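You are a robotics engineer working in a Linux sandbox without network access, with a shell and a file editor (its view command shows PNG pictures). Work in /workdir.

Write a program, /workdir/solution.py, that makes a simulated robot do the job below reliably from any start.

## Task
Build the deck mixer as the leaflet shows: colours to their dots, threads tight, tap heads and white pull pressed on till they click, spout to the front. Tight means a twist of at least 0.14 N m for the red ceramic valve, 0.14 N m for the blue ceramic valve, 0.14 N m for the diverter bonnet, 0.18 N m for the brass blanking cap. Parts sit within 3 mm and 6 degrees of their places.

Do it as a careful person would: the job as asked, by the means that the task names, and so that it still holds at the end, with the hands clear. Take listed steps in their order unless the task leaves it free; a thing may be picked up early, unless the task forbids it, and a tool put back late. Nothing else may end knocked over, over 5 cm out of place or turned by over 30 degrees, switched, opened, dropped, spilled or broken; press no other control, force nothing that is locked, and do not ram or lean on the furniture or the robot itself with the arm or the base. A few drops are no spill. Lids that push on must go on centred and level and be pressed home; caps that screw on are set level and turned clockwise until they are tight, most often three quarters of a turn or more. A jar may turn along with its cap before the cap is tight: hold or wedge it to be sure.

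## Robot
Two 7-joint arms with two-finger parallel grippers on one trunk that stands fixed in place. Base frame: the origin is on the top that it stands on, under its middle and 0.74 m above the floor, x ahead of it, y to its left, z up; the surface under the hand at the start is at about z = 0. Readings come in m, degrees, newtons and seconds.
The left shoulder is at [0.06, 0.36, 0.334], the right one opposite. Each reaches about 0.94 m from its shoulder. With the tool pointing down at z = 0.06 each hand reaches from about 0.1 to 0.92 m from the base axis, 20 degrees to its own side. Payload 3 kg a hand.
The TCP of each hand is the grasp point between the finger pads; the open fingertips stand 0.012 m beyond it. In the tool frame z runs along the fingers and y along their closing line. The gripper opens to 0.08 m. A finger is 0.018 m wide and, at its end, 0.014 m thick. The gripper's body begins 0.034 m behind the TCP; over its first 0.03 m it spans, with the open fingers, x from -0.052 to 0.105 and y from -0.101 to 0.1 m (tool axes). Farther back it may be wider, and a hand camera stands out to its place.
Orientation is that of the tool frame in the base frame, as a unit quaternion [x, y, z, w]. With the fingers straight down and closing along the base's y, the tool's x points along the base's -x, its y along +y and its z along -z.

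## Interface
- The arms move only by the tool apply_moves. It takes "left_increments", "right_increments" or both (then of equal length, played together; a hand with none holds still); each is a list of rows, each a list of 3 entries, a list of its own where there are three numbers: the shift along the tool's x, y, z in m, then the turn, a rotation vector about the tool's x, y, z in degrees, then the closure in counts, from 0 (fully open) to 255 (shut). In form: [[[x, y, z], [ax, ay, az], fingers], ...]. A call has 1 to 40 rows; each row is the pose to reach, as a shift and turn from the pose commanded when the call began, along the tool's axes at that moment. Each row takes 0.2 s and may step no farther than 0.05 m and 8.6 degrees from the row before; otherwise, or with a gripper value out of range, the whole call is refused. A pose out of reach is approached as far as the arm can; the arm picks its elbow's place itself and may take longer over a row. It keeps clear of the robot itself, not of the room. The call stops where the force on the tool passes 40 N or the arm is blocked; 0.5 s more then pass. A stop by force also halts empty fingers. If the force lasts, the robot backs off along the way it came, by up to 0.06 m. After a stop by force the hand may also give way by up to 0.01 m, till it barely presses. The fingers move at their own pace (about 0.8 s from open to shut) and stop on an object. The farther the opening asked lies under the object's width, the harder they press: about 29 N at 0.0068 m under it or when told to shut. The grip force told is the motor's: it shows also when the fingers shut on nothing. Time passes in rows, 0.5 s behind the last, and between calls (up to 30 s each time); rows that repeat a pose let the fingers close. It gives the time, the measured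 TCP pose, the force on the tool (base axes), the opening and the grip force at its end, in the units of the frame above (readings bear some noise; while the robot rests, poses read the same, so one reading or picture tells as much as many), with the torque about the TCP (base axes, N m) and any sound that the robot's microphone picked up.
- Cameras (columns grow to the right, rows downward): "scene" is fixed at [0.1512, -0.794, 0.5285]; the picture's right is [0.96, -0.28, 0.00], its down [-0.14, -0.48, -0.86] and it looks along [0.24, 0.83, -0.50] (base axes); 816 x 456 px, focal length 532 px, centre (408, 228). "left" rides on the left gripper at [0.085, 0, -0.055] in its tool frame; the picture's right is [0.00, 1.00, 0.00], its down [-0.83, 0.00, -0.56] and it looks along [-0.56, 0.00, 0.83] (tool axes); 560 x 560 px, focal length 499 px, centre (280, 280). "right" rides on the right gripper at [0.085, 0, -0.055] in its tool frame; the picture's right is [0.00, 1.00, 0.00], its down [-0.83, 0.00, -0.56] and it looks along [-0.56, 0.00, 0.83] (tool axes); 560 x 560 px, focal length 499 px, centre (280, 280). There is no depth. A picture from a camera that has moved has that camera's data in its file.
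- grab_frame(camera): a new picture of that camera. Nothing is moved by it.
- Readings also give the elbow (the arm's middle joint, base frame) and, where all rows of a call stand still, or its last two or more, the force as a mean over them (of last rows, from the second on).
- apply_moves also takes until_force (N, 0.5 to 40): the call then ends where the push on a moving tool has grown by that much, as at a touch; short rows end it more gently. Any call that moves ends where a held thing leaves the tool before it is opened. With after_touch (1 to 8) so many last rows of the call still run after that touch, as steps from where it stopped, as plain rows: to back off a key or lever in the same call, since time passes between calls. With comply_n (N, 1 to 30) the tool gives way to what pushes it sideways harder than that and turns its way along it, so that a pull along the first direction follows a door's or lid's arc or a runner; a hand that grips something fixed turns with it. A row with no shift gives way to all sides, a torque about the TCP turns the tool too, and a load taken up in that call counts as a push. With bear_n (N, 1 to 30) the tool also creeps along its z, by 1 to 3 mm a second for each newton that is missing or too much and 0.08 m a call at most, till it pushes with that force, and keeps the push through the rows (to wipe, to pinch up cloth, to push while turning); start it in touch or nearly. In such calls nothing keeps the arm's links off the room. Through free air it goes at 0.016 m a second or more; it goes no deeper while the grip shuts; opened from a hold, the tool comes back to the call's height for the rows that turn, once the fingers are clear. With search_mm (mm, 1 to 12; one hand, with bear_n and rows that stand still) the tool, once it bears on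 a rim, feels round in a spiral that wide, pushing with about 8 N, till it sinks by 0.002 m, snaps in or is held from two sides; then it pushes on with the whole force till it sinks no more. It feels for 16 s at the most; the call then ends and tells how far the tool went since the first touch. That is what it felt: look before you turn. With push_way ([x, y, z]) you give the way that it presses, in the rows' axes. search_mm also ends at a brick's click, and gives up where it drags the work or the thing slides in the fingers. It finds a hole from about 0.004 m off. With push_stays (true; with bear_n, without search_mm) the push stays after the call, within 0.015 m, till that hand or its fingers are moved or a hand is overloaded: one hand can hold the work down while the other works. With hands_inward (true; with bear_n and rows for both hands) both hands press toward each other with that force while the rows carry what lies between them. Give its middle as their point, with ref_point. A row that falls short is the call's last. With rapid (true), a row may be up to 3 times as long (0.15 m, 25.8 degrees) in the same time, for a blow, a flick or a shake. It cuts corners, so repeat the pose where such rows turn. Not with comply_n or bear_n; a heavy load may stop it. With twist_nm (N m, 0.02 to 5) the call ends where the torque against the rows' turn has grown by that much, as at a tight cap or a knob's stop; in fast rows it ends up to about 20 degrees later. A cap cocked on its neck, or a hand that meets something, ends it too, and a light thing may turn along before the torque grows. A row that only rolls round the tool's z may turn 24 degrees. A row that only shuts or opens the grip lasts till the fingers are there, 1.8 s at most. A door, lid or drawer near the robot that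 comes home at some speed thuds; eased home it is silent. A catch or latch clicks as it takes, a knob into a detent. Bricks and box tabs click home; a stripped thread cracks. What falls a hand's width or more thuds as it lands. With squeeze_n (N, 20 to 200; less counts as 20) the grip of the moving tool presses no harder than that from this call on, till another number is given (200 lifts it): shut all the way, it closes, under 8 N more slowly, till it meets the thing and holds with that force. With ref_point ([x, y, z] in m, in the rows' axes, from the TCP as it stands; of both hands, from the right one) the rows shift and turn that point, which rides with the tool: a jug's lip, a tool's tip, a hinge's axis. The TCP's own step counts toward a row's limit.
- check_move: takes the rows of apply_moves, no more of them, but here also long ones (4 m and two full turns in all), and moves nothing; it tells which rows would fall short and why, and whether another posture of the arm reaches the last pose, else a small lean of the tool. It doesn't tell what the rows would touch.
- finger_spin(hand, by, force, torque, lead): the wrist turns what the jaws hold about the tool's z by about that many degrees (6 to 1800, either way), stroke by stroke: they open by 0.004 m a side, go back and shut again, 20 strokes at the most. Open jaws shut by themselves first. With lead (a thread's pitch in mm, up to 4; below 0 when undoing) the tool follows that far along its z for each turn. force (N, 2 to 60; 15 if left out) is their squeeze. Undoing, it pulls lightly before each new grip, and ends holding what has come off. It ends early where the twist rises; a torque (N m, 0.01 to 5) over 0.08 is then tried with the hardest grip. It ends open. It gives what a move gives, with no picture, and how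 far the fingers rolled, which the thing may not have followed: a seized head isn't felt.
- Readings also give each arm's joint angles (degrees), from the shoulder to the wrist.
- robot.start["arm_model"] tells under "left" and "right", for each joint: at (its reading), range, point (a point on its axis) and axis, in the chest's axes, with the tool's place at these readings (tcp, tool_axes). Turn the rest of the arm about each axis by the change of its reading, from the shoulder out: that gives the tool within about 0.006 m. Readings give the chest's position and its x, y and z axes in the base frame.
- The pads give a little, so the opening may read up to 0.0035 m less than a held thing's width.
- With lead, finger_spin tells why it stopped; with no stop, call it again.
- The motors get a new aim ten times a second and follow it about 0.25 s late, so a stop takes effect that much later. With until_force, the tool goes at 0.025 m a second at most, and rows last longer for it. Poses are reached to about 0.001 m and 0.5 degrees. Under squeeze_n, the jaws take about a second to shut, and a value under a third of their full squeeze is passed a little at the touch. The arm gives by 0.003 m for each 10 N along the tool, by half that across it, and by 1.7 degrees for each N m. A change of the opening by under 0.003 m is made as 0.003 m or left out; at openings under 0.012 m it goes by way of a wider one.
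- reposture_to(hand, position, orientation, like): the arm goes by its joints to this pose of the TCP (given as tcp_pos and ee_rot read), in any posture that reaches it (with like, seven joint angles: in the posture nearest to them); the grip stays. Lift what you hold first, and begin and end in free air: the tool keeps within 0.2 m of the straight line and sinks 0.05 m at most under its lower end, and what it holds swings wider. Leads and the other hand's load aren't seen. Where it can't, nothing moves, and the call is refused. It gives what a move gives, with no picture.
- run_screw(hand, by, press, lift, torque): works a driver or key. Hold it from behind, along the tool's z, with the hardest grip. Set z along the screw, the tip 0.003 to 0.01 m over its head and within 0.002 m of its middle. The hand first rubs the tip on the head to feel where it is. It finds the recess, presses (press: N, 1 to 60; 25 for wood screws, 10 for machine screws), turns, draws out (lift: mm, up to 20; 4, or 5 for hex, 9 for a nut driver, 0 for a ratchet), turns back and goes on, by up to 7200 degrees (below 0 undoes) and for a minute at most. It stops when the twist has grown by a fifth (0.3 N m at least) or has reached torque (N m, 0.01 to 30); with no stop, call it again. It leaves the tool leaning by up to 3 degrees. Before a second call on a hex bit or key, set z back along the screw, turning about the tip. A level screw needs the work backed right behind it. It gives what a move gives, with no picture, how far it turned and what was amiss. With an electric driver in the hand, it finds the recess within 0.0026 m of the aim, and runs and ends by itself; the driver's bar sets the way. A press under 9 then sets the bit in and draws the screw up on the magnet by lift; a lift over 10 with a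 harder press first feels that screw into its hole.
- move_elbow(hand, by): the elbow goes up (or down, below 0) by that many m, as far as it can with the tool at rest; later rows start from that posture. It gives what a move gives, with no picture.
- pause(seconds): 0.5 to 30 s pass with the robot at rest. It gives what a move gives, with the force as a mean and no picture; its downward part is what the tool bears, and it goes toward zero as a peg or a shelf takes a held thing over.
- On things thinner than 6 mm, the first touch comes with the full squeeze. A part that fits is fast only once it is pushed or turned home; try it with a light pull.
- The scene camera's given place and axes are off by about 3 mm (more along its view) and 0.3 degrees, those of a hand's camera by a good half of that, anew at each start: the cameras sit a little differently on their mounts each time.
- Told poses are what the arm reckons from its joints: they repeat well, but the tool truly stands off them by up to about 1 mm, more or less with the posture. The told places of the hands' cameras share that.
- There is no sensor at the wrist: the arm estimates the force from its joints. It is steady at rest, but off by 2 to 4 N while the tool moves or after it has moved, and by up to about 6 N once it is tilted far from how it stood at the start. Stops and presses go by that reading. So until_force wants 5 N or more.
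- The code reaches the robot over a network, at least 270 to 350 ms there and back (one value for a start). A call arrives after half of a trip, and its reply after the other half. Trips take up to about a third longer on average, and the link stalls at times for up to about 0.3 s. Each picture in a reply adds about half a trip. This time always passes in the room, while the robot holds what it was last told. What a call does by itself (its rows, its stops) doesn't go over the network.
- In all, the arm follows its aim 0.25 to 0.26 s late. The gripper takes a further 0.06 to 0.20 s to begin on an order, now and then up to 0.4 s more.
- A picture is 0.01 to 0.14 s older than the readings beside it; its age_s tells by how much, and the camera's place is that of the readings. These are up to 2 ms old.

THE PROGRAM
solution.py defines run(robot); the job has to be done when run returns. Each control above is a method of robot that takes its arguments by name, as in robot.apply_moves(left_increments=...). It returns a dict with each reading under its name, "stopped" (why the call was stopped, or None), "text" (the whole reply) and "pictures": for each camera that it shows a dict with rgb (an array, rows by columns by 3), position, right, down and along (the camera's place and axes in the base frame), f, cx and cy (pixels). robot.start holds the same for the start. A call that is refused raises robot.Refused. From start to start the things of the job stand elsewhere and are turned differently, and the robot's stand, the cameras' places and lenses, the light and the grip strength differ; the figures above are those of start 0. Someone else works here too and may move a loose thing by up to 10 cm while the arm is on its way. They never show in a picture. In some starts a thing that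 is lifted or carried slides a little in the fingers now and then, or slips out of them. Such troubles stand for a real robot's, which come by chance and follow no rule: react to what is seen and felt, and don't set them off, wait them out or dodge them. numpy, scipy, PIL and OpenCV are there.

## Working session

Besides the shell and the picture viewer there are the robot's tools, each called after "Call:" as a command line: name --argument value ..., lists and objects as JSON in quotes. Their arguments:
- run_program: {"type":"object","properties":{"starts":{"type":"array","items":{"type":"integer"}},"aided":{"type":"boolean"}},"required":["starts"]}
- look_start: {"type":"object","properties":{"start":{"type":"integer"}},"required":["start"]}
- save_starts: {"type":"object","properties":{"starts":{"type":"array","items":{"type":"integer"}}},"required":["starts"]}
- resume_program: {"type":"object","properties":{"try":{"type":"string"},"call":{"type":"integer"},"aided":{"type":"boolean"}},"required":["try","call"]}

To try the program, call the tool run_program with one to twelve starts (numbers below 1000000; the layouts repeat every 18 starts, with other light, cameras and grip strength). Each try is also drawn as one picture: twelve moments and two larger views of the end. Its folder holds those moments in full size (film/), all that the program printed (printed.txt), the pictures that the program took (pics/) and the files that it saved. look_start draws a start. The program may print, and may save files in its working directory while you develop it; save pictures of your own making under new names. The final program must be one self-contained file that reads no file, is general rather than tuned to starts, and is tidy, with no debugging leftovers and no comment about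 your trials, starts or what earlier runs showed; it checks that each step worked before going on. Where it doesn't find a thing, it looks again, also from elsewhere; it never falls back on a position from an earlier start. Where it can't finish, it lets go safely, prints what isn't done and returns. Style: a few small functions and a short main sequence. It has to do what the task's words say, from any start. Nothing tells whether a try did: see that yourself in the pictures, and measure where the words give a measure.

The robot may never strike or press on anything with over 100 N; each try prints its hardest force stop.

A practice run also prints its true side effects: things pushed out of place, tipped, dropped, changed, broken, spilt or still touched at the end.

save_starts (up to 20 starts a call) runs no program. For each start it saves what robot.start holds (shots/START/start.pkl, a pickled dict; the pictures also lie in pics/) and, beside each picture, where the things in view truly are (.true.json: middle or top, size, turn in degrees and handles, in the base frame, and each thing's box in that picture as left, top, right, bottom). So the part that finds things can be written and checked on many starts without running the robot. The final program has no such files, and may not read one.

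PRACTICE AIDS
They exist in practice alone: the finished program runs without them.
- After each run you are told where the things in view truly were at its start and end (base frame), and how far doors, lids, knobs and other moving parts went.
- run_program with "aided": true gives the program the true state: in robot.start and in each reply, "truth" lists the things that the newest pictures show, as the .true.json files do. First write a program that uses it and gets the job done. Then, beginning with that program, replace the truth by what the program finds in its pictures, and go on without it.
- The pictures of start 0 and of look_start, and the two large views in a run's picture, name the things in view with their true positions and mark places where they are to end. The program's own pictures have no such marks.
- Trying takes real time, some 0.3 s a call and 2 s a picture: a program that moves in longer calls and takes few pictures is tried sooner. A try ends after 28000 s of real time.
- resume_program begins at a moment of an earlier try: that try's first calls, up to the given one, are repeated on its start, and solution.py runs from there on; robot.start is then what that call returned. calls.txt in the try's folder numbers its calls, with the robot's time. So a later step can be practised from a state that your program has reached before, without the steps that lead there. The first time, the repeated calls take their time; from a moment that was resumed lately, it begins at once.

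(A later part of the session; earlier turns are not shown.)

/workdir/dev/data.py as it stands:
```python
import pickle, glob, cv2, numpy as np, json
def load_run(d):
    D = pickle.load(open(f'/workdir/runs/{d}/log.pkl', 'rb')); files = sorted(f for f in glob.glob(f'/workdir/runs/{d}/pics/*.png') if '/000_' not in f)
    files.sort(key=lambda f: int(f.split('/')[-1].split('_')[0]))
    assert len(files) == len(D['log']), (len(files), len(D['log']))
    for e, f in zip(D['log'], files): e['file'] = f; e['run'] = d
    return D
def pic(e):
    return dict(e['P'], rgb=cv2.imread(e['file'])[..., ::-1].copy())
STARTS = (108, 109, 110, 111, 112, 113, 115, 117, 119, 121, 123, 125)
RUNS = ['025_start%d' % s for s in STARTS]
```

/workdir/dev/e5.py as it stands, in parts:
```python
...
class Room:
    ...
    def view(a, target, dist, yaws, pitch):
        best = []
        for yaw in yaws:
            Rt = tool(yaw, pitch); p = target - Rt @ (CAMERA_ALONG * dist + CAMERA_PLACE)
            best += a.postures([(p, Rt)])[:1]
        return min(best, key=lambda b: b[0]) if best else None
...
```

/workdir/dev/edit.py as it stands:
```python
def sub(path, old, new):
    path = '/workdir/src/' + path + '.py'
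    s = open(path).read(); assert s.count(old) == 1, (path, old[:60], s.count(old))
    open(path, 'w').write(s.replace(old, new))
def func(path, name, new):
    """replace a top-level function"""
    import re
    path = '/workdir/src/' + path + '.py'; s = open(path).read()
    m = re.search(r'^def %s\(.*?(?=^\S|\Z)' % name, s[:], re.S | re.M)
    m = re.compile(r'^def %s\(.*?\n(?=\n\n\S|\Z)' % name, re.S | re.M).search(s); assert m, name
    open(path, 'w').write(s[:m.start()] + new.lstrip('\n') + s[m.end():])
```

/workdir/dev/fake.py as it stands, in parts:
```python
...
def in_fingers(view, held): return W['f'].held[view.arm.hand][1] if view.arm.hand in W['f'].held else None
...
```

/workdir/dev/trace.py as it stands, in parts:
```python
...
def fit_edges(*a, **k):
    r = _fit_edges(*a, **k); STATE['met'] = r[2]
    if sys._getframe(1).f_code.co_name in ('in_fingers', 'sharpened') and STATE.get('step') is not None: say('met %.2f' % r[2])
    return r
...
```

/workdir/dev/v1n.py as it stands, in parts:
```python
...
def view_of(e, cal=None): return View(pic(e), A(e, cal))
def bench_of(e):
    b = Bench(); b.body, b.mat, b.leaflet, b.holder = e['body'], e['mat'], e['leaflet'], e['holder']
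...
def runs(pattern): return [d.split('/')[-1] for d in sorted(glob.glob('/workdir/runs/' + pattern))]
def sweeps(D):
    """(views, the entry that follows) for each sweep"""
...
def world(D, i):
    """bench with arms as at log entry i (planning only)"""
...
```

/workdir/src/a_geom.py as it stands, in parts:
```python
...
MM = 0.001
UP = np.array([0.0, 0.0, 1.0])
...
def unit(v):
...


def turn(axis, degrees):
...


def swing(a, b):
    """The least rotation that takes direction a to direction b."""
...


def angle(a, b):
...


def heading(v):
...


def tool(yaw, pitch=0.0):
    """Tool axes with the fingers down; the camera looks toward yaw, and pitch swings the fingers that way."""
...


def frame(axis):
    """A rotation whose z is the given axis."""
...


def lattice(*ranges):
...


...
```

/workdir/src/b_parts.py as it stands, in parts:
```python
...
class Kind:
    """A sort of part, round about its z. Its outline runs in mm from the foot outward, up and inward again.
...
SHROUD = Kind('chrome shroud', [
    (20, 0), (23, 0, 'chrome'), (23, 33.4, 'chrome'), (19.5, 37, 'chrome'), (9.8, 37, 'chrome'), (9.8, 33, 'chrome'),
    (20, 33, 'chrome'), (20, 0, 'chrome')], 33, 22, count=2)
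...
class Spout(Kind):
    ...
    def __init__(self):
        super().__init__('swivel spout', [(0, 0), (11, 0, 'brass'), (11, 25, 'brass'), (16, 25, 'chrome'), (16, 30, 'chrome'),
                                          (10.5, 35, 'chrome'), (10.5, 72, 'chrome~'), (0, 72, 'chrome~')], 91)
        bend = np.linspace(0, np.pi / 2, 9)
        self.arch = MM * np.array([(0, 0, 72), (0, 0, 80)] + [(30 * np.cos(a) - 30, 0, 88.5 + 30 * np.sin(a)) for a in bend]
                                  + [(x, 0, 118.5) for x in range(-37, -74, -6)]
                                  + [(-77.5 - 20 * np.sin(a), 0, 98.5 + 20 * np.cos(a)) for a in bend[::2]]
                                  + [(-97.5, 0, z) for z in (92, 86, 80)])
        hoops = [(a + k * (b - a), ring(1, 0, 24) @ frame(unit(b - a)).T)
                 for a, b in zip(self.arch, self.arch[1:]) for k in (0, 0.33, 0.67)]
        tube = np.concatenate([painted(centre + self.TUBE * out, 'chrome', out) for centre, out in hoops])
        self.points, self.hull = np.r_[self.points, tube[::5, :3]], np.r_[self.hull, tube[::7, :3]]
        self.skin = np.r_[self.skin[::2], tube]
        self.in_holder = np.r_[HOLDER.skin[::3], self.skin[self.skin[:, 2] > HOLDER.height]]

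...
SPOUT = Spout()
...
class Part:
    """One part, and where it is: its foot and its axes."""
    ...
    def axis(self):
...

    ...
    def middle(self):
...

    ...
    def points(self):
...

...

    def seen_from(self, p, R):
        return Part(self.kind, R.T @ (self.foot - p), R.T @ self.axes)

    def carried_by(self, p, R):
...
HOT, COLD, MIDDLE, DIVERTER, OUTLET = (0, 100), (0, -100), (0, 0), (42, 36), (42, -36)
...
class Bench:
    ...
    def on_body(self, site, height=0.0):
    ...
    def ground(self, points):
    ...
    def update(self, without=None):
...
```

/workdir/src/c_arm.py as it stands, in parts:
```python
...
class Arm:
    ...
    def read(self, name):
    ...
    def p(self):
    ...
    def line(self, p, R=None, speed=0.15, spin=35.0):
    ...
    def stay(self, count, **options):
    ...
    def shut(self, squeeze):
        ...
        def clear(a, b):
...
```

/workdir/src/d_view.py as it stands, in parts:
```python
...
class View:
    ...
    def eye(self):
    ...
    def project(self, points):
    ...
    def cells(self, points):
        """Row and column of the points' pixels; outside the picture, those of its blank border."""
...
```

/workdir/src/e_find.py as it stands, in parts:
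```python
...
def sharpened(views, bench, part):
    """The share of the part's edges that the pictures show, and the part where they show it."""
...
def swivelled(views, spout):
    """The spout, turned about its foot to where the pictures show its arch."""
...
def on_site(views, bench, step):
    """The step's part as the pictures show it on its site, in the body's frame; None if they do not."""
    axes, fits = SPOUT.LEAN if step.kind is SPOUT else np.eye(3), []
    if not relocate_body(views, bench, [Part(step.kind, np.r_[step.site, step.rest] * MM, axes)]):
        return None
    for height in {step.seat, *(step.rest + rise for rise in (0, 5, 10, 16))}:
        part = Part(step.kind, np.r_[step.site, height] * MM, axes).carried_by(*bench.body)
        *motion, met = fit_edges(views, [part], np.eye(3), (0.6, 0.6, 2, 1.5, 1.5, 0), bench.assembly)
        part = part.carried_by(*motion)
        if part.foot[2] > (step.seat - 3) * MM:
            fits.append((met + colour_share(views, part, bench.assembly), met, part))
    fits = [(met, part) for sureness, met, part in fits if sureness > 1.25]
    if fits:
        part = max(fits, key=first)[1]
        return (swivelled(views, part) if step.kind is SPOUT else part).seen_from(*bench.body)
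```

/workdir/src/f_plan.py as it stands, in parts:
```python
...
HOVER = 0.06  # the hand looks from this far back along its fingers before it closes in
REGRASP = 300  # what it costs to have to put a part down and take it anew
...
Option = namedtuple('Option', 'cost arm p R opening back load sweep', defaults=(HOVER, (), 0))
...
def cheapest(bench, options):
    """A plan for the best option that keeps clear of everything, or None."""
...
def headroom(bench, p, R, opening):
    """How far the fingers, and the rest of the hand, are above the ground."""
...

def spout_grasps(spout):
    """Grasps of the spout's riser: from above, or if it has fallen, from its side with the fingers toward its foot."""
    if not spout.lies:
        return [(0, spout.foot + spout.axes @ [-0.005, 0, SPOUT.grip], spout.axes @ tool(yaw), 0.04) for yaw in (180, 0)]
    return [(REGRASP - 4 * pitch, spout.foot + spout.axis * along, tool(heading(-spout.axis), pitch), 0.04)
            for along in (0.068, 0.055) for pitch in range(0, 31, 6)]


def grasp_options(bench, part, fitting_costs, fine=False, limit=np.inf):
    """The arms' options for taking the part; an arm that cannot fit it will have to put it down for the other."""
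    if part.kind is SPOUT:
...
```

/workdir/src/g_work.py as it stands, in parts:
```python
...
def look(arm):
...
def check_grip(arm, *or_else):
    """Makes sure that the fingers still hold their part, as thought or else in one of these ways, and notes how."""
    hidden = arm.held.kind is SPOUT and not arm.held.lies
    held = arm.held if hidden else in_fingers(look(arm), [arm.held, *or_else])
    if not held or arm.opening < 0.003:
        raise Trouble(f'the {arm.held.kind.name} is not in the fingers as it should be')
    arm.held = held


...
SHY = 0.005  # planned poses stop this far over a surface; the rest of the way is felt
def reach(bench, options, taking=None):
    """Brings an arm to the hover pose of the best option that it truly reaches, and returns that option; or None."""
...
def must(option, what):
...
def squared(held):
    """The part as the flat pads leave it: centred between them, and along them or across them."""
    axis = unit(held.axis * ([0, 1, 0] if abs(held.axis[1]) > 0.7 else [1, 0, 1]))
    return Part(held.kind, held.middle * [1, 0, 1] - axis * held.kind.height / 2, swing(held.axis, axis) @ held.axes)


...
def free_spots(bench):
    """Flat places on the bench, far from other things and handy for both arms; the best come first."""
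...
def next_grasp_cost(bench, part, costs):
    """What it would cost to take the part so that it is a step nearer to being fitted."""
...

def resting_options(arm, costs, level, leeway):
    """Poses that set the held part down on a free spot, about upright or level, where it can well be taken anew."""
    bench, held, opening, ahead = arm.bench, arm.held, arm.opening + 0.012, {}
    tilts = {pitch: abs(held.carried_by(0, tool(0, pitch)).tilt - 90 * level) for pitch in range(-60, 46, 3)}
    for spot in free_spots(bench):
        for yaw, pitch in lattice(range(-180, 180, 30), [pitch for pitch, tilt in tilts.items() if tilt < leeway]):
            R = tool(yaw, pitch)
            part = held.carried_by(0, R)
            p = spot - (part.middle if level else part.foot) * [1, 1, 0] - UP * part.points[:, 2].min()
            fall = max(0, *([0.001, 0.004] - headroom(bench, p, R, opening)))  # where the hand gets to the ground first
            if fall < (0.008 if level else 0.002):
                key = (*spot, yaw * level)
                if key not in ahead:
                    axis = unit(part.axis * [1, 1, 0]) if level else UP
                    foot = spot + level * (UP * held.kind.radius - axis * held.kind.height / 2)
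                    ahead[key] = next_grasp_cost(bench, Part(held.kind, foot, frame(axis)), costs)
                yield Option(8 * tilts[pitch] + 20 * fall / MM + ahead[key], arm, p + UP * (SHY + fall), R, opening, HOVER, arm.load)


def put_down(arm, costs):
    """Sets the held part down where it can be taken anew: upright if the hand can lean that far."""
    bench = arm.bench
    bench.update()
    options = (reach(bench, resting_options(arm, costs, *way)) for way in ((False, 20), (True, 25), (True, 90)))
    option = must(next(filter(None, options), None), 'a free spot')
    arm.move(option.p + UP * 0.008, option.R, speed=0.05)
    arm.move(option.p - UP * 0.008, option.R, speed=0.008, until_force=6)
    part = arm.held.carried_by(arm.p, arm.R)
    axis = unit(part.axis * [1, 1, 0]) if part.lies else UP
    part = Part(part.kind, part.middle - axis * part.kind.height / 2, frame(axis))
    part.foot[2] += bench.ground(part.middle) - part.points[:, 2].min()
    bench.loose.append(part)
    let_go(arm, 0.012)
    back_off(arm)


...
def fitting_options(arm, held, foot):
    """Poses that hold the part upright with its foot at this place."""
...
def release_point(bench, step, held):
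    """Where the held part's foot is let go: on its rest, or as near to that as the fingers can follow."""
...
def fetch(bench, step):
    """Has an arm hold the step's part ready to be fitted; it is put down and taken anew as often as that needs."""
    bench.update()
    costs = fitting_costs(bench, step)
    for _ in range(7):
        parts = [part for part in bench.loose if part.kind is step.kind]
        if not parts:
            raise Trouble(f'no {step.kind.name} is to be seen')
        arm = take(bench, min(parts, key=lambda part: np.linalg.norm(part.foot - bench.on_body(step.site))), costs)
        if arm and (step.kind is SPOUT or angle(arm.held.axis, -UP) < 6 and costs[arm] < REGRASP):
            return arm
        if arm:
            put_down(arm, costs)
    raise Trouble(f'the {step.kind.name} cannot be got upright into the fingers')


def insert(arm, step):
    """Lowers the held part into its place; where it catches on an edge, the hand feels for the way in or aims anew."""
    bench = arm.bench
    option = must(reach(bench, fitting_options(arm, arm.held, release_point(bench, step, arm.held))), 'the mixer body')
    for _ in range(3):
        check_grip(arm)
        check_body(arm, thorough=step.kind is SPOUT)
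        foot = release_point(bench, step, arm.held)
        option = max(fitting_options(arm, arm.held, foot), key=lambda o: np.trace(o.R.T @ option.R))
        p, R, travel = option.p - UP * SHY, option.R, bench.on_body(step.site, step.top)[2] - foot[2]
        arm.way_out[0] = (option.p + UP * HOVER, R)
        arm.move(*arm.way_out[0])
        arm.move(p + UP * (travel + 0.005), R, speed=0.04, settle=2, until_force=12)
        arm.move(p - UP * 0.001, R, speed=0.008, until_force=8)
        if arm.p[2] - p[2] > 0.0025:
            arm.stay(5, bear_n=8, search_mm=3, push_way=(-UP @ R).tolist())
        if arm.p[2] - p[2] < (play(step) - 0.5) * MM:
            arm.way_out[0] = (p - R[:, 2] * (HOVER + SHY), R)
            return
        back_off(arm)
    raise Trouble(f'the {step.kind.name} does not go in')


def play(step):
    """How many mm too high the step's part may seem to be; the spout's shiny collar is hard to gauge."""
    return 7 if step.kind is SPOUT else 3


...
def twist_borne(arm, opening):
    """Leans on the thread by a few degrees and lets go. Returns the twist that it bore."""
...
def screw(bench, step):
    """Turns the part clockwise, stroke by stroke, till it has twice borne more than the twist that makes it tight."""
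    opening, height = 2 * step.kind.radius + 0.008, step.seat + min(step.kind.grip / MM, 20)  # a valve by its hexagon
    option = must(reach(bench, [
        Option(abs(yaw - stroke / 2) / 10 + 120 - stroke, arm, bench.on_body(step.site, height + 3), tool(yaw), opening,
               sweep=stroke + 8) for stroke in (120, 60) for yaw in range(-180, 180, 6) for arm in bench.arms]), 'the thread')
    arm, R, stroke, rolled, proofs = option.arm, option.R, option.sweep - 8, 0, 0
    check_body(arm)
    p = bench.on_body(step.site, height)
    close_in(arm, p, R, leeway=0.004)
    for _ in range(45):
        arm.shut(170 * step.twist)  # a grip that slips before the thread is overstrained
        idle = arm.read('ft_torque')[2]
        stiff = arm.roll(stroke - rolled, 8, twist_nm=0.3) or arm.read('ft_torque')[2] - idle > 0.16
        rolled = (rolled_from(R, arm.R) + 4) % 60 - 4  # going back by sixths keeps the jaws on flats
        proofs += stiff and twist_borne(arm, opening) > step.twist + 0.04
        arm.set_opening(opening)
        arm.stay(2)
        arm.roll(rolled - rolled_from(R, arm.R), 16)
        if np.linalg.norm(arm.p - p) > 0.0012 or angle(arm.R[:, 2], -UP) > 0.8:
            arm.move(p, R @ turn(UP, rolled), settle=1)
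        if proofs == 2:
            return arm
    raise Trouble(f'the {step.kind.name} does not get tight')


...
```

View /workdir/pics/spout_a.png

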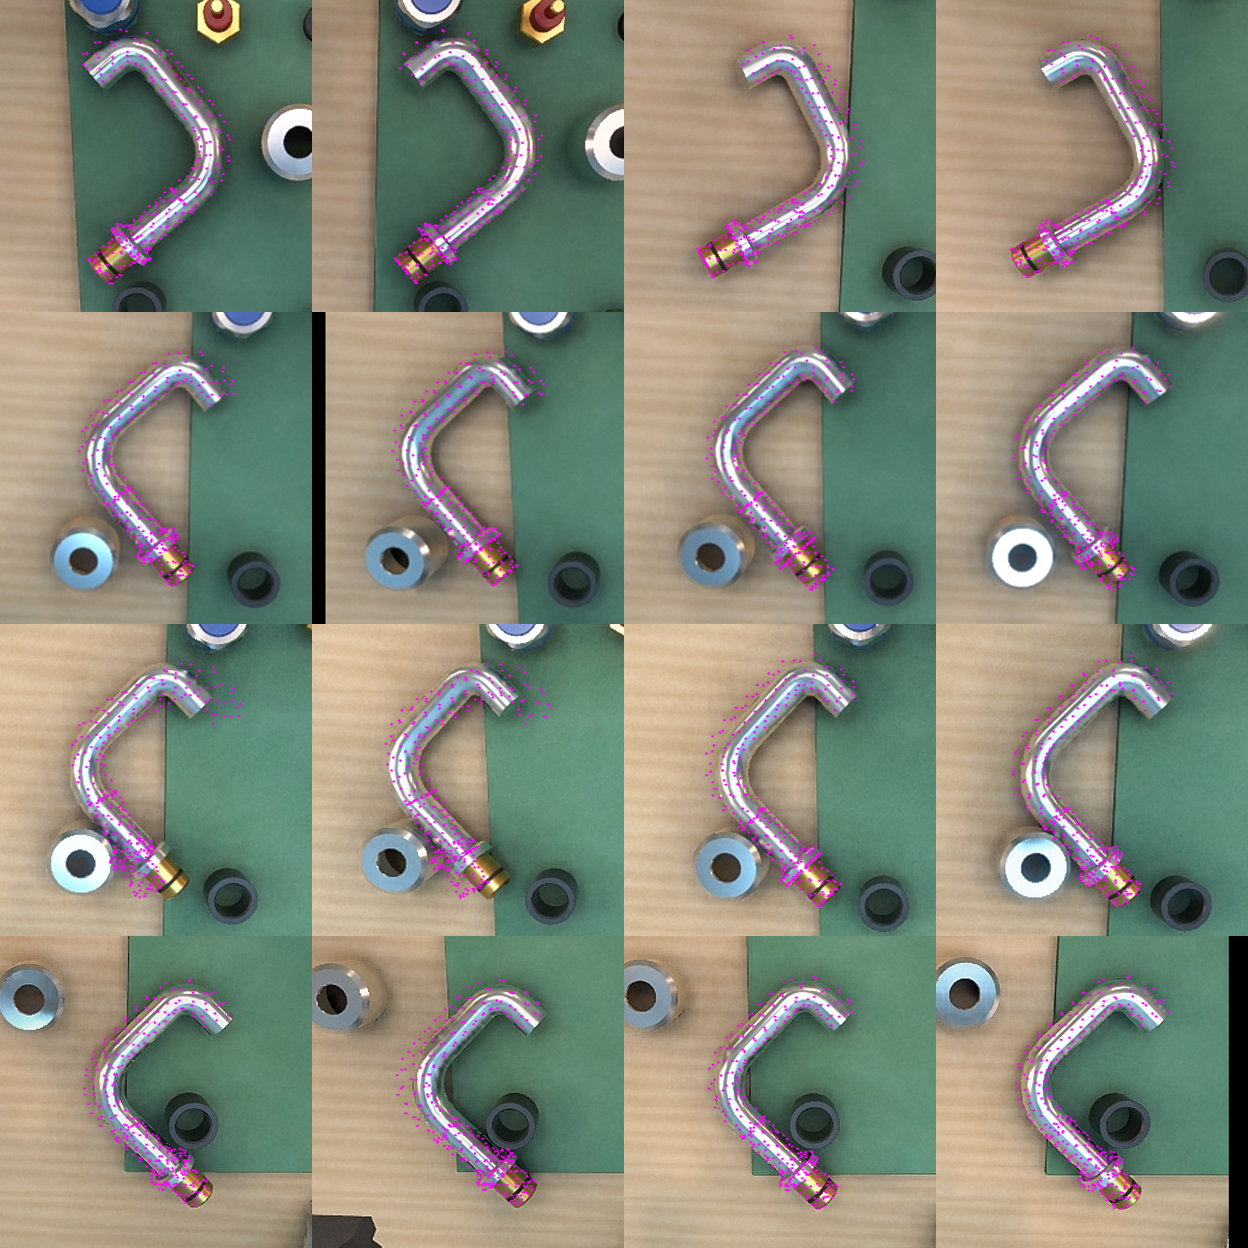

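```bash
cd /workdir; cat > dev/s1.py <<'E'
exec(open('/workdir/dev/v1n.py').read())
def rect(view, sp, s=4):
    X, Z = np.meshgrid(np.arange(-125, 35, 1 / s), np.arange(-15, 145, 1 / s))
    P = sp.foot + np.stack([X, 0 * X, Z], -1) * MM @ sp.axes.T
    im = cv2.remap(view.rgb, np.float32(view.project(P)), None, cv2.INTER_CUBIC)
    for x in range(-120, 35, 10): cv2.line(im, ((x + 125) * s, 0), ((x + 125) * s, 640), (255, 255, 0) if x % 50 == 0 else (90, 90, 90), 1)
    for z in range(-10, 145, 10): cv2.line(im, (0, (z + 15) * s), (640, (z + 15) * s), (255, 255, 0) if z % 50 == 0 else (90, 90, 90), 1)
    for x, _, z in SPOUT.arch / MM: cv2.circle(im, (int((x + 125) * s), int((z + 15) * s)), 2, (255, 0, 255), -1)
    return im
D = load_run('035_start132'); ims = []
for n, (i, views) in enumerate(sweeps(D)):
    if n in (1, 2):
        b = bench_of(D['log'][i + 16]); sp = [p for p in b.loose if p.kind is SPOUT][0]
        vs = sorted((v for v in views if v.clear[v.cells(sp.points)].all()), key=lambda v: angle(v.eye - sp.middle, UP))
        print(sp.axes, [angle(v.eye - sp.middle, UP) for v in vs])
        ims.append(rect(vs[0], sp))
cv2.imwrite('/workdir/pics/spout_b.png', np.hstack(ims)[..., ::-1])
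E
python3 dev/s1.py
```

```text
[[ 0.76  0.04 -0.65]
 [ 0.65 -0.04  0.75]
 [ 0.   -1.   -0.06]] [np.float64(10.787849569151918), np.float64(10.797546163433363), np.float64(11.690133292145585)]
[[ 0.89  0.02 -0.46]
 [ 0.46 -0.04  0.89]
 [-0.   -1.   -0.05]] [np.float64(7.605302171864749), np.float64(7.706843438137454), np.float64(14.24451344641965), np.float64(14.305202795084655)]
```

View /workdir/pics/spout_b.png

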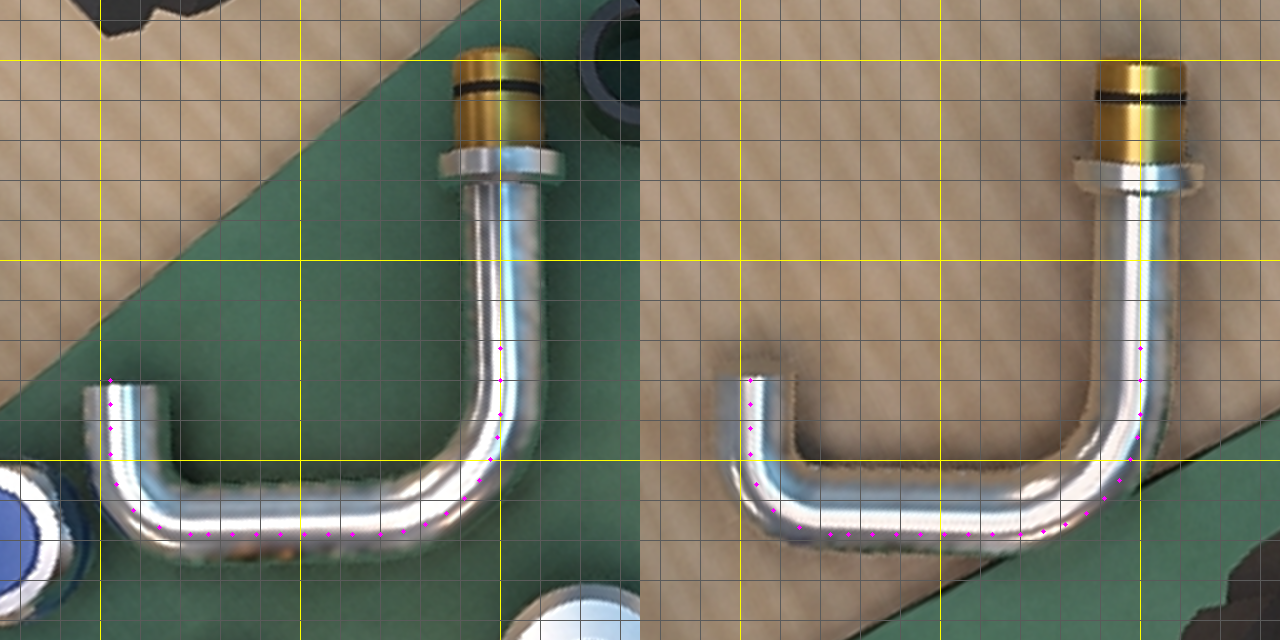

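```bash
cd /workdir; python3 - <<'E'
exec(open('/workdir/dev/edit.py').read())
sub('b_parts', """        self.arch = MM * np.array([(0, 0, 72), (0, 0, 80)] + [(30 * np.cos(a) - 30, 0, 88.5 + 30 * np.sin(a)) for a in bend]
                                  + [(x, 0, 118.5) for x in range(-37, -74, -6)]
                                  + [(-77.5 - 20 * np.sin(a), 0, 98.5 + 20 * np.cos(a)) for a in bend[::2]]
                                  + [(-97.5, 0, z) for z in (92, 86, 80)])""", """        self.arch = MM * np.array([(0, 0, 72), (0, 0, 78)] + [(30 * np.cos(a) - 30, 0, 85 + 30 * np.sin(a)) for a in bend]
                                  + [(x, 0, 115) for x in range(-36, -73, -6)]
                                  + [(-76 - 20 * np.sin(a), 0, 95 + 20 * np.cos(a)) for a in bend[::2]]
                                  + [(-96, 0, z) for z in (88, 81)])""")
E
cat > dev/s1.py <<'E'
exec(open('/workdir/dev/v1n.py').read())
for r in runs('036_*')[int(sys.argv[1])::2]:
    D = load_run(r); i = len(D['log']) - 1
    b, _ = world(D, i); b.fitted = b.fitted[:13]; b.loose = []; b.update()
    print(r, b.body[0], b.holder, len(b.fitted))
    for arm in b.arms:
        for site, foot in (('boss', b.on_body(MIDDLE, 36)), ('hold', b.holder)):
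            out = []
            if site == 'hold': keep, b.holder = b.holder, None; b.update()
            for along in (0.08, 0.068):
                for pitch in (30, 18, 0, -30):
                    sp = Part(SPOUT, [0, 0, 0], turn([0, 1, 0], 93.5) @ turn(UP, 90))
                    R = tool(heading(-sp.axis) + 180 * (pitch < 0), pitch)
                    arm.held = held = sp.seen_from(sp.foot + sp.axis * along, R)
                    plan = cheapest(b, fitting_options(arm, held, foot))
                    out.append('%d/%d:%s' % (along * 1000, pitch, '%3.0f@%4.0f' % (plan.cost, heading(plan.option.R[:, 2])) if plan else '   -    '))
            if site == 'hold': b.holder = keep; b.update()
            arm.held = None
            print('  ', arm.hand[0], site, ' '.join(out), flush=True)
E
export OMP_NUM_THREADS=1; (timeout 500 python3 dev/s1.py 0 > /tmp/a.txt 2>&1 &  timeout 500 python3 dev/s1.py 1 > /tmp/b.txt 2>&1; wait); cat /tmp/a.txt /tmp/b.txt
```

```text
036_start180 [ 0.3  -0.04  0.  ] [ 0.43 -0.35  0.01] 13
   l boss 80/30: 25@ 135 80/18:125@ 120 80/0:   -     80/-30: 45@ 135 68/30: 47@ 120 68/18:   -     68/0:   -     68/-30: 64@ 120
   l hold 80/30: 69@ -90 80/18:108@ -90 80/0:   -     80/-30: 78@ -90 68/30: 97@ -90 68/18:   -     68/0:   -     68/-30:106@ -90
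   r boss 80/30: 36@ 135 80/18:143@ 120 80/0:   -     80/-30: 42@-135 68/30: 67@ 135 68/18:   -     68/0:   -     68/-30: 68@-120
   r hold 80/30: 39@ 105 80/18: 36@ 105 80/0:245@ 105 80/-30: 50@ 105 68/30: 35@ 105 68/18: 39@ 105 68/0:507@ 105 68/-30: 50@ 105
036_start182 [ 0.3  -0.09  0.  ] [ 0.45 -0.39  0.01] 13
   l boss 80/30: 27@ 135 80/18:292@ 150 80/0:   -     80/-30: 46@ 135 68/30: 58@ 120 68/18:416@  -0 68/0:   -     68/-30: 76@ 120
   l hold 80/30: 66@ -90 80/18: 76@ -90 80/0:   -     80/-30: 73@ -90 68/30: 67@ -90 68/18: 83@ -90 68/0:   -     68/-30: 74@ -90
   r boss 80/30: 31@ 135 80/18:126@  -0 80/0:554@  -0 80/-30: 42@-135 68/30: 69@ -60 68/18:129@  -0 68/0:552@  -0 68/-30: 69@-120
   r hold 80/30: 34@ 120 80/18: 39@ 105 80/0:243@ 105 80/-30: 50@ 105 68/30: 34@ 120 68/18: 39@ 105 68/0:512@ 105 68/-30: 51@ 105
036_start184 [ 0.25 -0.04  0.  ] [ 0.39 -0.35  0.01] 13
   l boss 80/30: 26@ 135 80/18:138@ 120 80/0:   -     80/-30: 44@ 135 68/30: 49@ 120 68/18:   -     68/0:   -     68/-30: 69@ 120
   l hold 80/30: 89@ -90 80/18:124@ -90 80/0:   -     80/-30:100@ -90 68/30: 91@ -90 68/18:147@ -90 68/0:   -     68/-30:101@ -90
   r boss 80/30: 37@ 150 80/18:153@ 135 80/0:   -     80/-30: 44@-135 68/30: 79@ 120 68/18:   -     68/0:   -     68/-30: 69@-120
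   r hold 80/30: 37@ 105 80/18: 38@ 105 80/0:239@ 105 80/-30: 47@ 105 68/30: 39@ -90 68/18: 38@ 105 68/0:504@ 105 68/-30: 48@ 105
036_start186 [0.25 0.05 0.  ] [ 0.39 -0.25  0.01] 13
   l boss 80/30: 21@ 135 80/18:126@ 120 80/0:   -     80/-30: 39@ 120 68/30: 44@ 120 68/18:   -     68/0:   -     68/-30: 65@ 120
   l hold 80/30: 73@ -15 80/18:100@ -15 80/0:   -     80/-30:123@ -90 68/30: 96@ -30 68/18:179@ -15 68/0:   -     68/-30:146@ -30
   r boss 80/30: 37@ 135 80/18:147@ 120 80/0:   -     80/-30: 43@-135 68/30: 67@ 135 68/18:   -     68/0:   -     68/-30: 68@-135
   r hold 80/30: 31@ -90 80/18: 39@ 105 80/0:243@ 105 80/-30: 51@ 105 68/30: 35@ -75 68/18: 41@ 105 68/0:508@ 105 68/-30: 52@ 105
036_start188 [ 0.3  -0.09  0.  ] [ 0.44 -0.4   0.01] 13
   l boss 80/30: 27@ 135 80/18:245@ 150 80/0:   -     80/-30: 43@ 120 68/30: 48@ 120 68/18:375@  -0 68/0:   -     68/-30: 66@ 120
   l hold 80/30: 67@ -90 80/18: 76@ -90 80/0:   -     80/-30: 77@ -90 68/30: 70@ -90 68/18: 76@ -90 68/0:   -     68/-30: 77@ -90
   r boss 80/30: 29@ 150 80/18:113@  -0 80/0:480@  -0 80/-30: 38@-135 68/30: 60@ 135 68/18:109@  -0 68/0:484@  -0 68/-30: 67@-120
   r hold 80/30: 39@ -90 80/18: 40@ 105 80/0:244@ 105 80/-30: 49@ 120 68/30: 37@ 105 68/18: 43@ 105 68/0:509@ 105 68/-30: 50@ 120
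036_start196 [ 0.3 -0.2  0. ] [ 0.44 -0.5   0.01] 13
   l boss 80/30: 90@ -30 80/18:257@ -15 80/0:   -     80/-30: 63@-135 68/30:186@ 180 68/18:   -     68/0:   -     68/-30: 97@-120
   l hold 80/30:   -     80/18:   -     80/0:   -     80/-30:   -     68/30:   -     68/18:   -     68/0:   -     68/-30:   -    
   r boss 80/30: 32@ 135 80/18:168@ 120 80/0:   -     80/-30: 49@-135 68/30: 70@ 120 68/18:   -     68/0:   -     68/-30: 81@-120
   r hold 80/30: 39@ 105 80/18: 52@  60 80/0:245@ 105 80/-30: 52@  75 68/30: 38@ 105 68/18: 53@  60 68/0:514@  90 68/-30: 52@  75
036_start181 [ 0.31 -0.08  0.  ] [ 0.45 -0.39  0.01] 13
   l boss 80/30: 27@ 135 80/18:189@  -0 80/0:   -     80/-30: 46@ 135 68/30: 51@ 120 68/18:201@  -0 68/0:   -     68/-30: 68@ 120
   l hold 80/30: 68@ -90 80/18:   -     80/0:   -     80/-30: 72@ -90 68/30:144@ -90 68/18:   -     68/0:   -     68/-30:148@ -90
   r boss 80/30: 32@ 135 80/18:143@  -0 80/0:   -     80/-30: 41@-135 68/30: 62@ 135 68/18:147@  -0 68/0:   -     68/-30: 67@-120
   r hold 80/30: 38@ -90 80/18: 39@ 105 80/0:244@ 105 80/-30: 50@  90 68/30: 39@ 105 68/18: 39@ 105 68/0:507@ 105 68/-30: 52@ 105
036_start183 [ 0.3  -0.19  0.  ] [ 0.44 -0.5   0.01] 13
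   l boss 80/30: 85@ -15 80/18:256@ -15 80/0:   -     80/-30: 61@-135 68/30:224@ 180 68/18:   -     68/0:   -     68/-30:100@-120
   l hold 80/30:   -     80/18:   -     80/0:   -     80/-30:   -     68/30:   -     68/18:   -     68/0:   -     68/-30:   -    
   r boss 80/30: 32@ 135 80/18:169@ 120 80/0:   -     80/-30: 48@-135 68/30: 71@ 120 68/18:   -     68/0:   -     68/-30: 84@-120
   r hold 80/30: 39@ 105 80/18: 54@  60 80/0:245@ 105 80/-30: 52@  75 68/30: 38@ 105 68/18: 51@ 105 68/0:514@  90 68/-30: 52@  75
036_start185 [0.3  0.01 0.  ] [ 0.44 -0.3   0.01] 13
   l boss 80/30: 23@ 135 80/18:156@ 120 80/0:   -     80/-30: 44@ 135 68/30: 53@ 120 68/18:   -     68/0:   -     68/-30: 71@ 120
   l hold 80/30: 73@ -90 80/18:193@ -15 80/0:   -     80/-30: 82@ -90 68/30: 84@ -30 68/18:314@ -15 68/0:   -     68/-30: 94@ -90
   r boss 80/30: 35@ 135 80/18:175@ 120 80/0:   -     80/-30: 44@-135 68/30: 70@ 120 68/18:   -     68/0:   -     68/-30: 69@-135
   r hold 80/30: 36@ -90 80/18: 40@ 105 80/0:244@ 105 80/-30: 50@ 105 68/30: 39@ -75 68/18: 41@ 105 68/0:508@ 105 68/-30: 50@ 105
036_start187 [ 0.3  -0.05  0.  ] [ 0.44 -0.35  0.01] 13
   l boss 80/30: 23@ 135 80/18:130@ 120 80/0:   -     80/-30: 45@ 135 68/30: 47@ 120 68/18:   -     68/0:   -     68/-30: 67@ 120
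   l hold 80/30: 67@ -90 80/18: 80@ -90 80/0:   -     80/-30: 76@ -90 68/30: 68@ -90 68/18: 93@ -90 68/0:   -     68/-30: 77@ -90
   r boss 80/30: 33@ 150 80/18:142@ 135 80/0:   -     80/-30: 44@-135 68/30: 69@ 120 68/18:   -     68/0:   -     68/-30: 76@-120
   r hold 80/30: 35@ 120 80/18: 36@ 105 80/0:243@ 105 80/-30: 50@ 120 68/30: 34@ 120 68/18: 37@ 105 68/0:508@ 105 68/-30: 50@ 105
036_start192 [ 0.25 -0.05  0.  ] [ 0.39 -0.35  0.01] 13
   l boss 80/30: 26@ 135 80/18:178@ 120 80/0:   -     80/-30: 44@ 135 68/30: 67@ 120 68/18:   -     68/0:   -     68/-30: 87@ 120
   l hold 80/30: 92@ -90 80/18:143@ -90 80/0:   -     80/-30:105@ -90 68/30: 95@ -90 68/18:221@ -90 68/0:   -     68/-30:113@ -90
   r boss 80/30: 38@ 135 80/18:194@ 135 80/0:   -     80/-30: 44@-135 68/30: 95@ -60 68/18:   -     68/0:   -     68/-30: 77@-135
   r hold 80/30: 36@ 105 80/18: 39@ 105 80/0:239@ 105 80/-30: 47@ 105 68/30: 38@ 105 68/18: 36@ 105 68/0:509@  90 68/-30: 52@ 105
036_start197 [ 0.29 -0.11  0.  ] [ 0.44 -0.41  0.01] 13
   l boss 80/30: 28@ 135 80/18:214@ 150 80/0:   -     80/-30: 47@ 135 68/30: 56@ 135 68/18:   -     68/0:   -     68/-30: 73@ 120
   l hold 80/30: 58@-105 80/18: 76@ -90 80/0:335@ -90 80/-30: 64@-105 68/30: 68@ -90 68/18: 76@ -90 68/0:   -     68/-30: 72@ -90
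   r boss 80/30: 30@ 150 80/18:148@  -0 80/0:   -     80/-30: 40@-120 68/30: 60@ 135 68/18:100@  -0 68/0:   -     68/-30: 77@-120
   r hold 80/30: 35@-105 80/18: 39@ 105 80/0:243@ 105 80/-30: 51@  90 68/30: 36@ 120 68/18: 45@ 105 68/0:506@ 105 68/-30: 52@  90
```

```bash
cd /workdir; cat > dev/s1.py <<'E'
exec(open('/workdir/dev/v1n.py').read())
def variant(outline):
    global SPOUT
    K = Kind('x', outline, 91)
    SPOUT.corners, SPOUT.faces, SPOUT.section = K.corners, K.faces, K.section
V = {'old': [(0, 0), (11, 0, 'brass'), (11, 25, 'brass'), (16, 25, 'chrome'), (16, 30, 'chrome'), (10.5, 35, 'chrome'), (10.5, 72, 'chrome~'), (0, 72, 'chrome~')],
 'a': [(0, 0), (11, 0, 'brass'), (11, 8.5, 'brass'), (11, 10.5, 'black'), (11, 25, 'brass'), (16, 25, 'chrome'), (16, 33, 'chrome'), (10.5, 33, 'chrome'), (10.5, 72, 'chrome~'), (0, 72, 'chrome~')],
 'b': [(0, 0), (11, 0, 'brass'), (11, 8.5, 'brass'), (11, 10.5, 'black'), (11, 25, 'brass'), (16, 25, 'chrome'), (16, 32, 'chrome'), (15, 33, 'chrome'), (10.5, 33, 'chrome'), (10.5, 72, 'chrome~'), (0, 72, 'chrome~')]}
for name, o in V.items():
    variant(o); out = []; out2 = []
    for r in runs('036_*')[:8]:
        D = load_run(r); log = D['log']
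        idx = [i for i, e in enumerate(log) if e['step'] is not None and 'spout' in str(e['step'][0] if isinstance(e['step'], tuple) else e['step'])] if 0 else None
        views = [view_of(e) for e in log[-3:]]; b = bench_of(log[-3])
        part = Part(SPOUT, np.r_[0, 0, 36] * MM, SPOUT.LEAN).carried_by(*b.body)
        *motion, met = fit_edges(views, [part], np.eye(3), (0.6, 0.6, 2, 1.5, 1.5, 0), b.assembly)
        part = swivelled(views, part.carried_by(*motion)).seen_from(*b.body)
        out.append('%.2f z%.1f h%.0f' % (met, part.foot[2] / MM, heading(part.axes[:, 0])))
        views = [view_of(e) for e in log[-9:-6]]; b = bench_of(log[-9]); sp = [p for p in b.loose if p.kind is SPOUT][0]
        met, sp2 = sharpened(views, b, sp); out2.append('%.2f' % met)
    print(name, out, out2)
E
python3 dev/s1.py; cat dev/data.py | head -30
```

```text
old ['0.69 z36.5 h-0', '0.73 z37.7 h0', '0.63 z35.8 h-0', '0.78 z37.5 h-0', '0.64 z35.4 h1', '0.82 z37.7 h0', '0.69 z35.2 h2', '0.77 z37.8 h-2'] ['0.59', '0.54', '0.54', '0.00', '0.57', '0.59', '0.61', '0.57']
a ['0.76 z34.7 h1', '0.71 z35.0 h-3', '0.71 z35.4 h2', '0.76 z35.2 h0', '0.72 z35.1 h-1', '0.82 z34.9 h1', '0.79 z33.4 h1', '0.81 z34.8 h-0'] ['0.49', '0.44', '0.43', '0.00', '0.46', '0.49', '0.49', '0.46']
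b ['0.59 z36.3 h-0', '0.55 z34.8 h1', '0.57 z36.6 h-1', '0.60 z35.3 h3', '0.56 z35.1 h-2', '0.60 z34.0 h-1', '0.68 z36.5 h-2', '0.56 z35.8 h-2'] ['0.46', '0.44', '0.43', '0.00', '0.43', '0.49', '0.48', '0.44']
import pickle, glob, cv2, numpy as np, json
def load_run(d):
    D = pickle.load(open(f'/workdir/runs/{d}/log.pkl', 'rb')); files = sorted(f for f in glob.glob(f'/workdir/runs/{d}/pics/*.png') if '/000_' not in f)
    files.sort(key=lambda f: int(f.split('/')[-1].split('_')[0]))
    assert len(files) == len(D['log']), (len(files), len(D['log']))
    for e, f in zip(D['log'], files): e['file'] = f; e['run'] = d
    return D
def pic(e):
    return dict(e['P'], rgb=cv2.imread(e['file'])[..., ::-1].copy())
STARTS = (108, 109, 110, 111, 112, 113, 115, 117, 119, 121, 123, 125)
RUNS = ['025_start%d' % s for s in STARTS]
```

```bash
cd /workdir; python3 - <<'E'
exec(open('/workdir/dev/edit.py').read())
# --- spout: grasps
func('f_plan', 'spout_grasps', '''def spout_grasps(spout):
    """Grasps of the spout's riser from above; if it has fallen, leaning toward its foot, or others just to move it."""
    if not spout.lies:
        return [(0, spout.foot + spout.axes @ [-0.005, 0, SPOUT.grip], spout.axes @ tool(yaw), 0.04) for yaw in (180, 0)]
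    grasps = [(REGRASP + 8 * (30 - pitch), 0, z, 0, pitch) for z in (76, 66) for pitch in (30, 27, 24)]
    grasps += [(3 * REGRASP + abs(z - 80), x, z, yaw + 90 * (x < 0), 0)
               for x, z in ((0, 76), (0, 60), (0, 45), (0, 14), (-45, 115), (-62, 115)) for yaw in (0, 180)]
    return [(cost, spout.foot + spout.axes @ [x, 0, z] * MM, tool(heading(-spout.axis) + yaw, pitch), 0.036)
            for cost, x, z, yaw, pitch in grasps]
''')
sub('g_work', """    hidden = arm.held.kind is SPOUT and not arm.held.lies
    held = arm.held if hidden else in_fingers(look(arm), [arm.held, *or_else])
""", """    held = arm.held if arm.held.kind is SPOUT else in_fingers(look(arm), [arm.held, *or_else])  # its foot is out of sight
""")
sub('g_work', """    axis = unit(held.axis * ([0, 1, 0] if abs(held.axis[1]) > 0.7 else [1, 0, 1]))
    return Part(held.kind, held.middle * [1, 0, 1] - axis * held.kind.height / 2, swing(held.axis, axis) @ held.axes)
""", """    axis = unit(held.axis * ([0, 1, 0] if abs(held.axis[1]) > 0.7 else [1, 0, 1]))
    return held.aligned(axis, held.middle * [1, abs(held.middle[1]) > 0.03, 1])  # only a spout's arch is held off its middle
""")
sub('b_parts', """    def seen_from(self, p, R):
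""", """    def aligned(self, axis, middle):
        return Part(self.kind, middle - axis * self.kind.height / 2, swing(self.axis, axis) @ self.axes)

    def seen_from(self, p, R):
""")
func('g_work', 'resting_options', '''def at_rest(bench, part, level):
    """The part as it comes to rest, lying or standing, when it is let go just over the ground."""
    part = part.aligned(unit(part.axis * [1, 1, 0]) if level else UP, part.middle)
    part.foot[2] += bench.ground(part.middle) - part.points[:, 2].min()
    return part


def resting_options(arm, costs, level, leeway):
    """Poses that set the held part down on a free spot, about upright or level, where it can well be taken anew."""
    bench, held, opening, ahead = arm.bench, arm.held, arm.opening + 0.012, {}
    tilts = {pitch: abs(held.carried_by(0, tool(0, pitch)).tilt - 90 * level) for pitch in range(-60, 46, 3)}
    for spot in free_spots(bench):
        for yaw, pitch in lattice(range(-180, 180, 30), [pitch for pitch, tilt in tilts.items() if tilt < leeway]):
            R = tool(yaw, pitch)
            part = held.carried_by(0, R)
            p = spot - (part.points.mean(0) if level else part.foot) * [1, 1, 0] - UP * part.points[:, 2].min()
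            fall = max(0, *([0.001, 0.004] - headroom(bench, p, R, opening)))  # where the hand gets to the ground first
            if fall < (0.008 if level else 0.002):
                key = (*spot, yaw * level)
                if key not in ahead:
                    ahead[key] = next_grasp_cost(bench, at_rest(bench, held.carried_by(p, R), level), costs)
                yield Option(8 * tilts[pitch] + 20 * fall / MM + ahead[key], arm, p + UP * (SHY + fall), R, opening, HOVER, arm.load)
''')
sub('g_work', """    axis = unit(part.axis * [1, 1, 0]) if part.lies else UP
    part = Part(part.kind, part.middle - axis * part.kind.height / 2, frame(axis))
    part.foot[2] += bench.ground(part.middle) - part.points[:, 2].min()
    bench.loose.append(part)
""", """    bench.loose.append(at_rest(bench, part, part.lies))
""")
sub('g_work', """        if arm and (step.kind is SPOUT or angle(arm.held.axis, -UP) < 6 and costs[arm] < REGRASP):
            return arm
        if arm:
            put_down(arm, costs)
""", """        if arm:
            askew = angle(arm.held.axis, -UP)
            if askew < 78 if step.kind is SPOUT else askew < 6 and costs[arm] < REGRASP:
                return arm
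            put_down(arm, costs)
""")
sub('g_work', """    option = must(reach(bench, fitting_options(arm, arm.held, release_point(bench, step, arm.held))), 'the mixer body')
    for _ in range(3):
""", """    options = fitting_options(arm, arm.held, release_point(bench, step, arm.held))
    if arm.held.lies:  # a leaning hand has to come in higher, to carry its part over the others
        option = must(cheapest(bench, options), 'the mixer body').option
        options = [option._replace(p=option.p + UP * HOVER)]
    option = must(reach(bench, options), 'the mixer body')
    for _ in range(3):
""")
sub('g_work', """        if arm.p[2] - p[2] > 0.0025:
            arm.stay(5, bear_n=8, search_mm=3, push_way=(-UP @ R).tolist())
        if arm.p[2] - p[2] < (play(step) - 0.5) * MM:
""", """        highest = p[2] + (play(step) - 0.5) * MM
        if arm.p[2] > highest:
            arm.stay(5, bear_n=8, search_mm=3 + 3 * arm.held.lies, push_way=(-UP @ R).tolist())
        if arm.p[2] < highest:
""")
func('g_work', 'play', '''def play(step):
    """How many mm too high the step's part may seem to be; more for those that cannot catch just over their seats."""
    return 7 if step.kind in (SPOUT, SHROUD) else 3
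''')
sub('e_find', """    fits = [(met, part) for sureness, met, part in fits if sureness > 1.25]
""", """    least = 0.58 if step.kind is SPOUT else 0  # its bare boss looks much like its collar
    fits = [(met, part) for sureness, met, part in fits if sureness > 1.25 and met > least]
""")
# --- tightness
sub('g_work', '''"""Turns the part clockwise, stroke by stroke, till it has twice borne more than the twist that makes it tight."""''',
    '''"""Turns the part clockwise, stroke by stroke, till it has repeatedly borne well over the twist that makes it tight."""''')
sub('g_work', "arm, R, stroke, rolled, proofs = option.arm, option.R, option.sweep - 8, 0, 0", "arm, R, stroke, rolled, spares = option.arm, option.R, option.sweep - 8, 0, []")
sub('g_work', "arm.shut(170 * step.twist)  # a grip that slips before the thread is overstrained", "arm.shut(170 * step.twist + 6 * (len(spares) > 1))  # a grip that slips before the thread is overstrained")
sub('g_work', """        proofs += stiff and twist_borne(arm, opening) > step.twist + 0.04
""", """        spare = twist_borne(arm, opening) - step.twist if stiff else 0
        if spare > 0.04:
            spares.append(spare)
""")
sub('g_work', "        if proofs == 2:\n", "        if len(spares) > 1 and sum(spares) > 0.22:\n")
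E
grep -n "limit=REGRASP" src/g_work.py; cat dev/fake.py | head -60
```

```text
177:    plan = cheapest(bench, grasp_options(bench, part, costs, limit=REGRASP * (1 + part.lies)))
"""kinematic stand-in for dry runs of the planning; perception is replaced by the truth"""
import sys, pickle, numpy as np, time, os
text = ''.join(open('/workdir/src/' + f + '.py').read() for f in 'a_geom b_parts c_arm d_view e_find f_plan g_work'.split())
exec(text.replace('#LOOKS\n', open('/workdir/dev/looks.txt').read()))
exec(open('/workdir/dev/truth.py').read().split('def make_arms')[0])
W = {}
def copy(p): return Part(p.kind, p.foot, p.axes.copy())
def nearest(part, pool): 
    pool = [x for x in pool if x.kind is part.kind]
    return min(pool, key=lambda x: np.linalg.norm(x.middle - part.middle)) if pool else None
def camera_error(view): return np.zeros(3)
def mat_tone(views): return np.zeros(3)
def find_mat(views): return W['f'].b.mat
def find_body(views, bench): return W['f'].b.body
def find_leaflet(views, bench): return W['f'].b.leaflet
def find_parts(views, bench, wanted): return [copy(x) for x in W['f'].b.loose if x.points[:, 2].min() < 0.02]
def seen_closely(views, bench, part): return copy(nearest(part, W['f'].b.loose))
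def relocate_body(views, bench, others=()): STATE['met'] = 1; return True
def in_fingers(view, held): return W['f'].held[view.arm.hand][1] if view.arm.hand in W['f'].held else None
def on_site(views, bench, step):
    x = nearest(Part(step.kind, bench.on_body(step.site, step.rest), np.eye(3)), W['f'].b.loose).seen_from(*bench.body)
    if np.linalg.norm(x.foot[:2] / MM - step.site) < 3:
        return Part(x.kind, np.r_[x.foot[:2], (step.seat if any(f.f_code.co_name == 'drive_home' for f in frames()) else step.rest) * MM], x.axes)
def frames():
    f = sys._getframe()
    while f: yield f; f = f.f_back
exec(open('/workdir/dev/trace.py').read())
class Fake:
    class Refused(Exception): pass
    def __init__(s, k):
        s.start = pickle.load(open(f'/workdir/shots/{k}/start.pkl', 'rb'))
        s.chain = {h: Chain(s.start['arm_model'][h], np.array(s.start['chest position'])) for h in ('left', 'right')}
        s.q = {h: np.array(s.start[h + '_joint angles'], float) for h in s.chain}; s.w = {h: 0.08 for h in s.chain}; s.held = {}; s.clock = 0
        T = pickle.load(open('/workdir/dev/full.pkl', 'rb')).get(k if k != 17 else -1) or pickle.load(open(f'/workdir/dev/t{k}.pkl', 'rb')); s.b = bench_from(T); s.fixed = [t for t in T if 'body' in t['name'] or 'leaflet' in t['name']]
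        for kind in KINDS:
            while sum(p.kind is kind for p in s.b.loose) < kind.count:
                s.b.update(); foot = max(free_spots(s.b), key=lambda x: abs(x[1] - s.b.body[0][1])); s.b.loose.append(Part(kind, foot, np.eye(3)))
        s.start.update(s.reply()); s.twists = 0
    def pose(s, h): p, R = s.chain[h].pose(s.q[h]); return p[0], R[0]
    def reply(s, stopped=None, text='', tz=0):
        d = dict(stopped=stopped, text=text, clock=s.clock)
        for h in s.q:
            p, R = s.pose(h); d.update({h + '_tcp_pos': p, h + '_ee_rot': Rotation.from_matrix(R).as_quat(), h + '_joint angles': s.q[h], h + '_width': s.w[h], h + '_wrist_force': np.zeros(3), h + '_ft_torque': np.array([0, 0, tz]), h + '_gripper_force': 0})
        return d
    def goto(s, h, p, R, seed=None):
        q, ok = s.chain[h].solve(p, R, s.q[h] if seed is None else seed, margin=1)
        if not ok[0]: print('!!! FAKE unreachable', h, p, s.q[h].round(0))
        s.q[h] = q[0]
        if h in s.held: part, rel = s.held[h]; n = rel.carried_by(*s.pose(h)); part.foot, part.axes = n.foot, n.axes
    def apply_moves(s, left_increments=None, right_increments=None, **o):
        h, rows = ('left', left_increments) if left_increments else ('right', right_increments)
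        assert 1 <= len(rows) <= 40
        p0, R0 = s.pose(h); s.clock += 1; last = (np.zeros(3), np.zeros(3))
        for sh, tw, g in rows:
            assert np.linalg.norm(np.array(sh) - last[0]) < 0.05 and np.linalg.norm(np.array(tw) - last[1]) < (8.6 if np.abs(np.r_[sh, tw[:2]]).max() > 1e-9 else 24), (sh, tw, last); last = (sh, tw)
            s.clock += 0.2; s.goto(h, p0 + R0 @ sh, R0 @ Rotation.from_rotvec(tw, degrees=True).as_matrix()); w = 0.08 * (1 - g / 255); p, R = s.pose(h)
            if h in s.held:
                part = s.held[h][0]
                if w > s.w[h]:
                    del s.held[h]; s.w[h] = w
```

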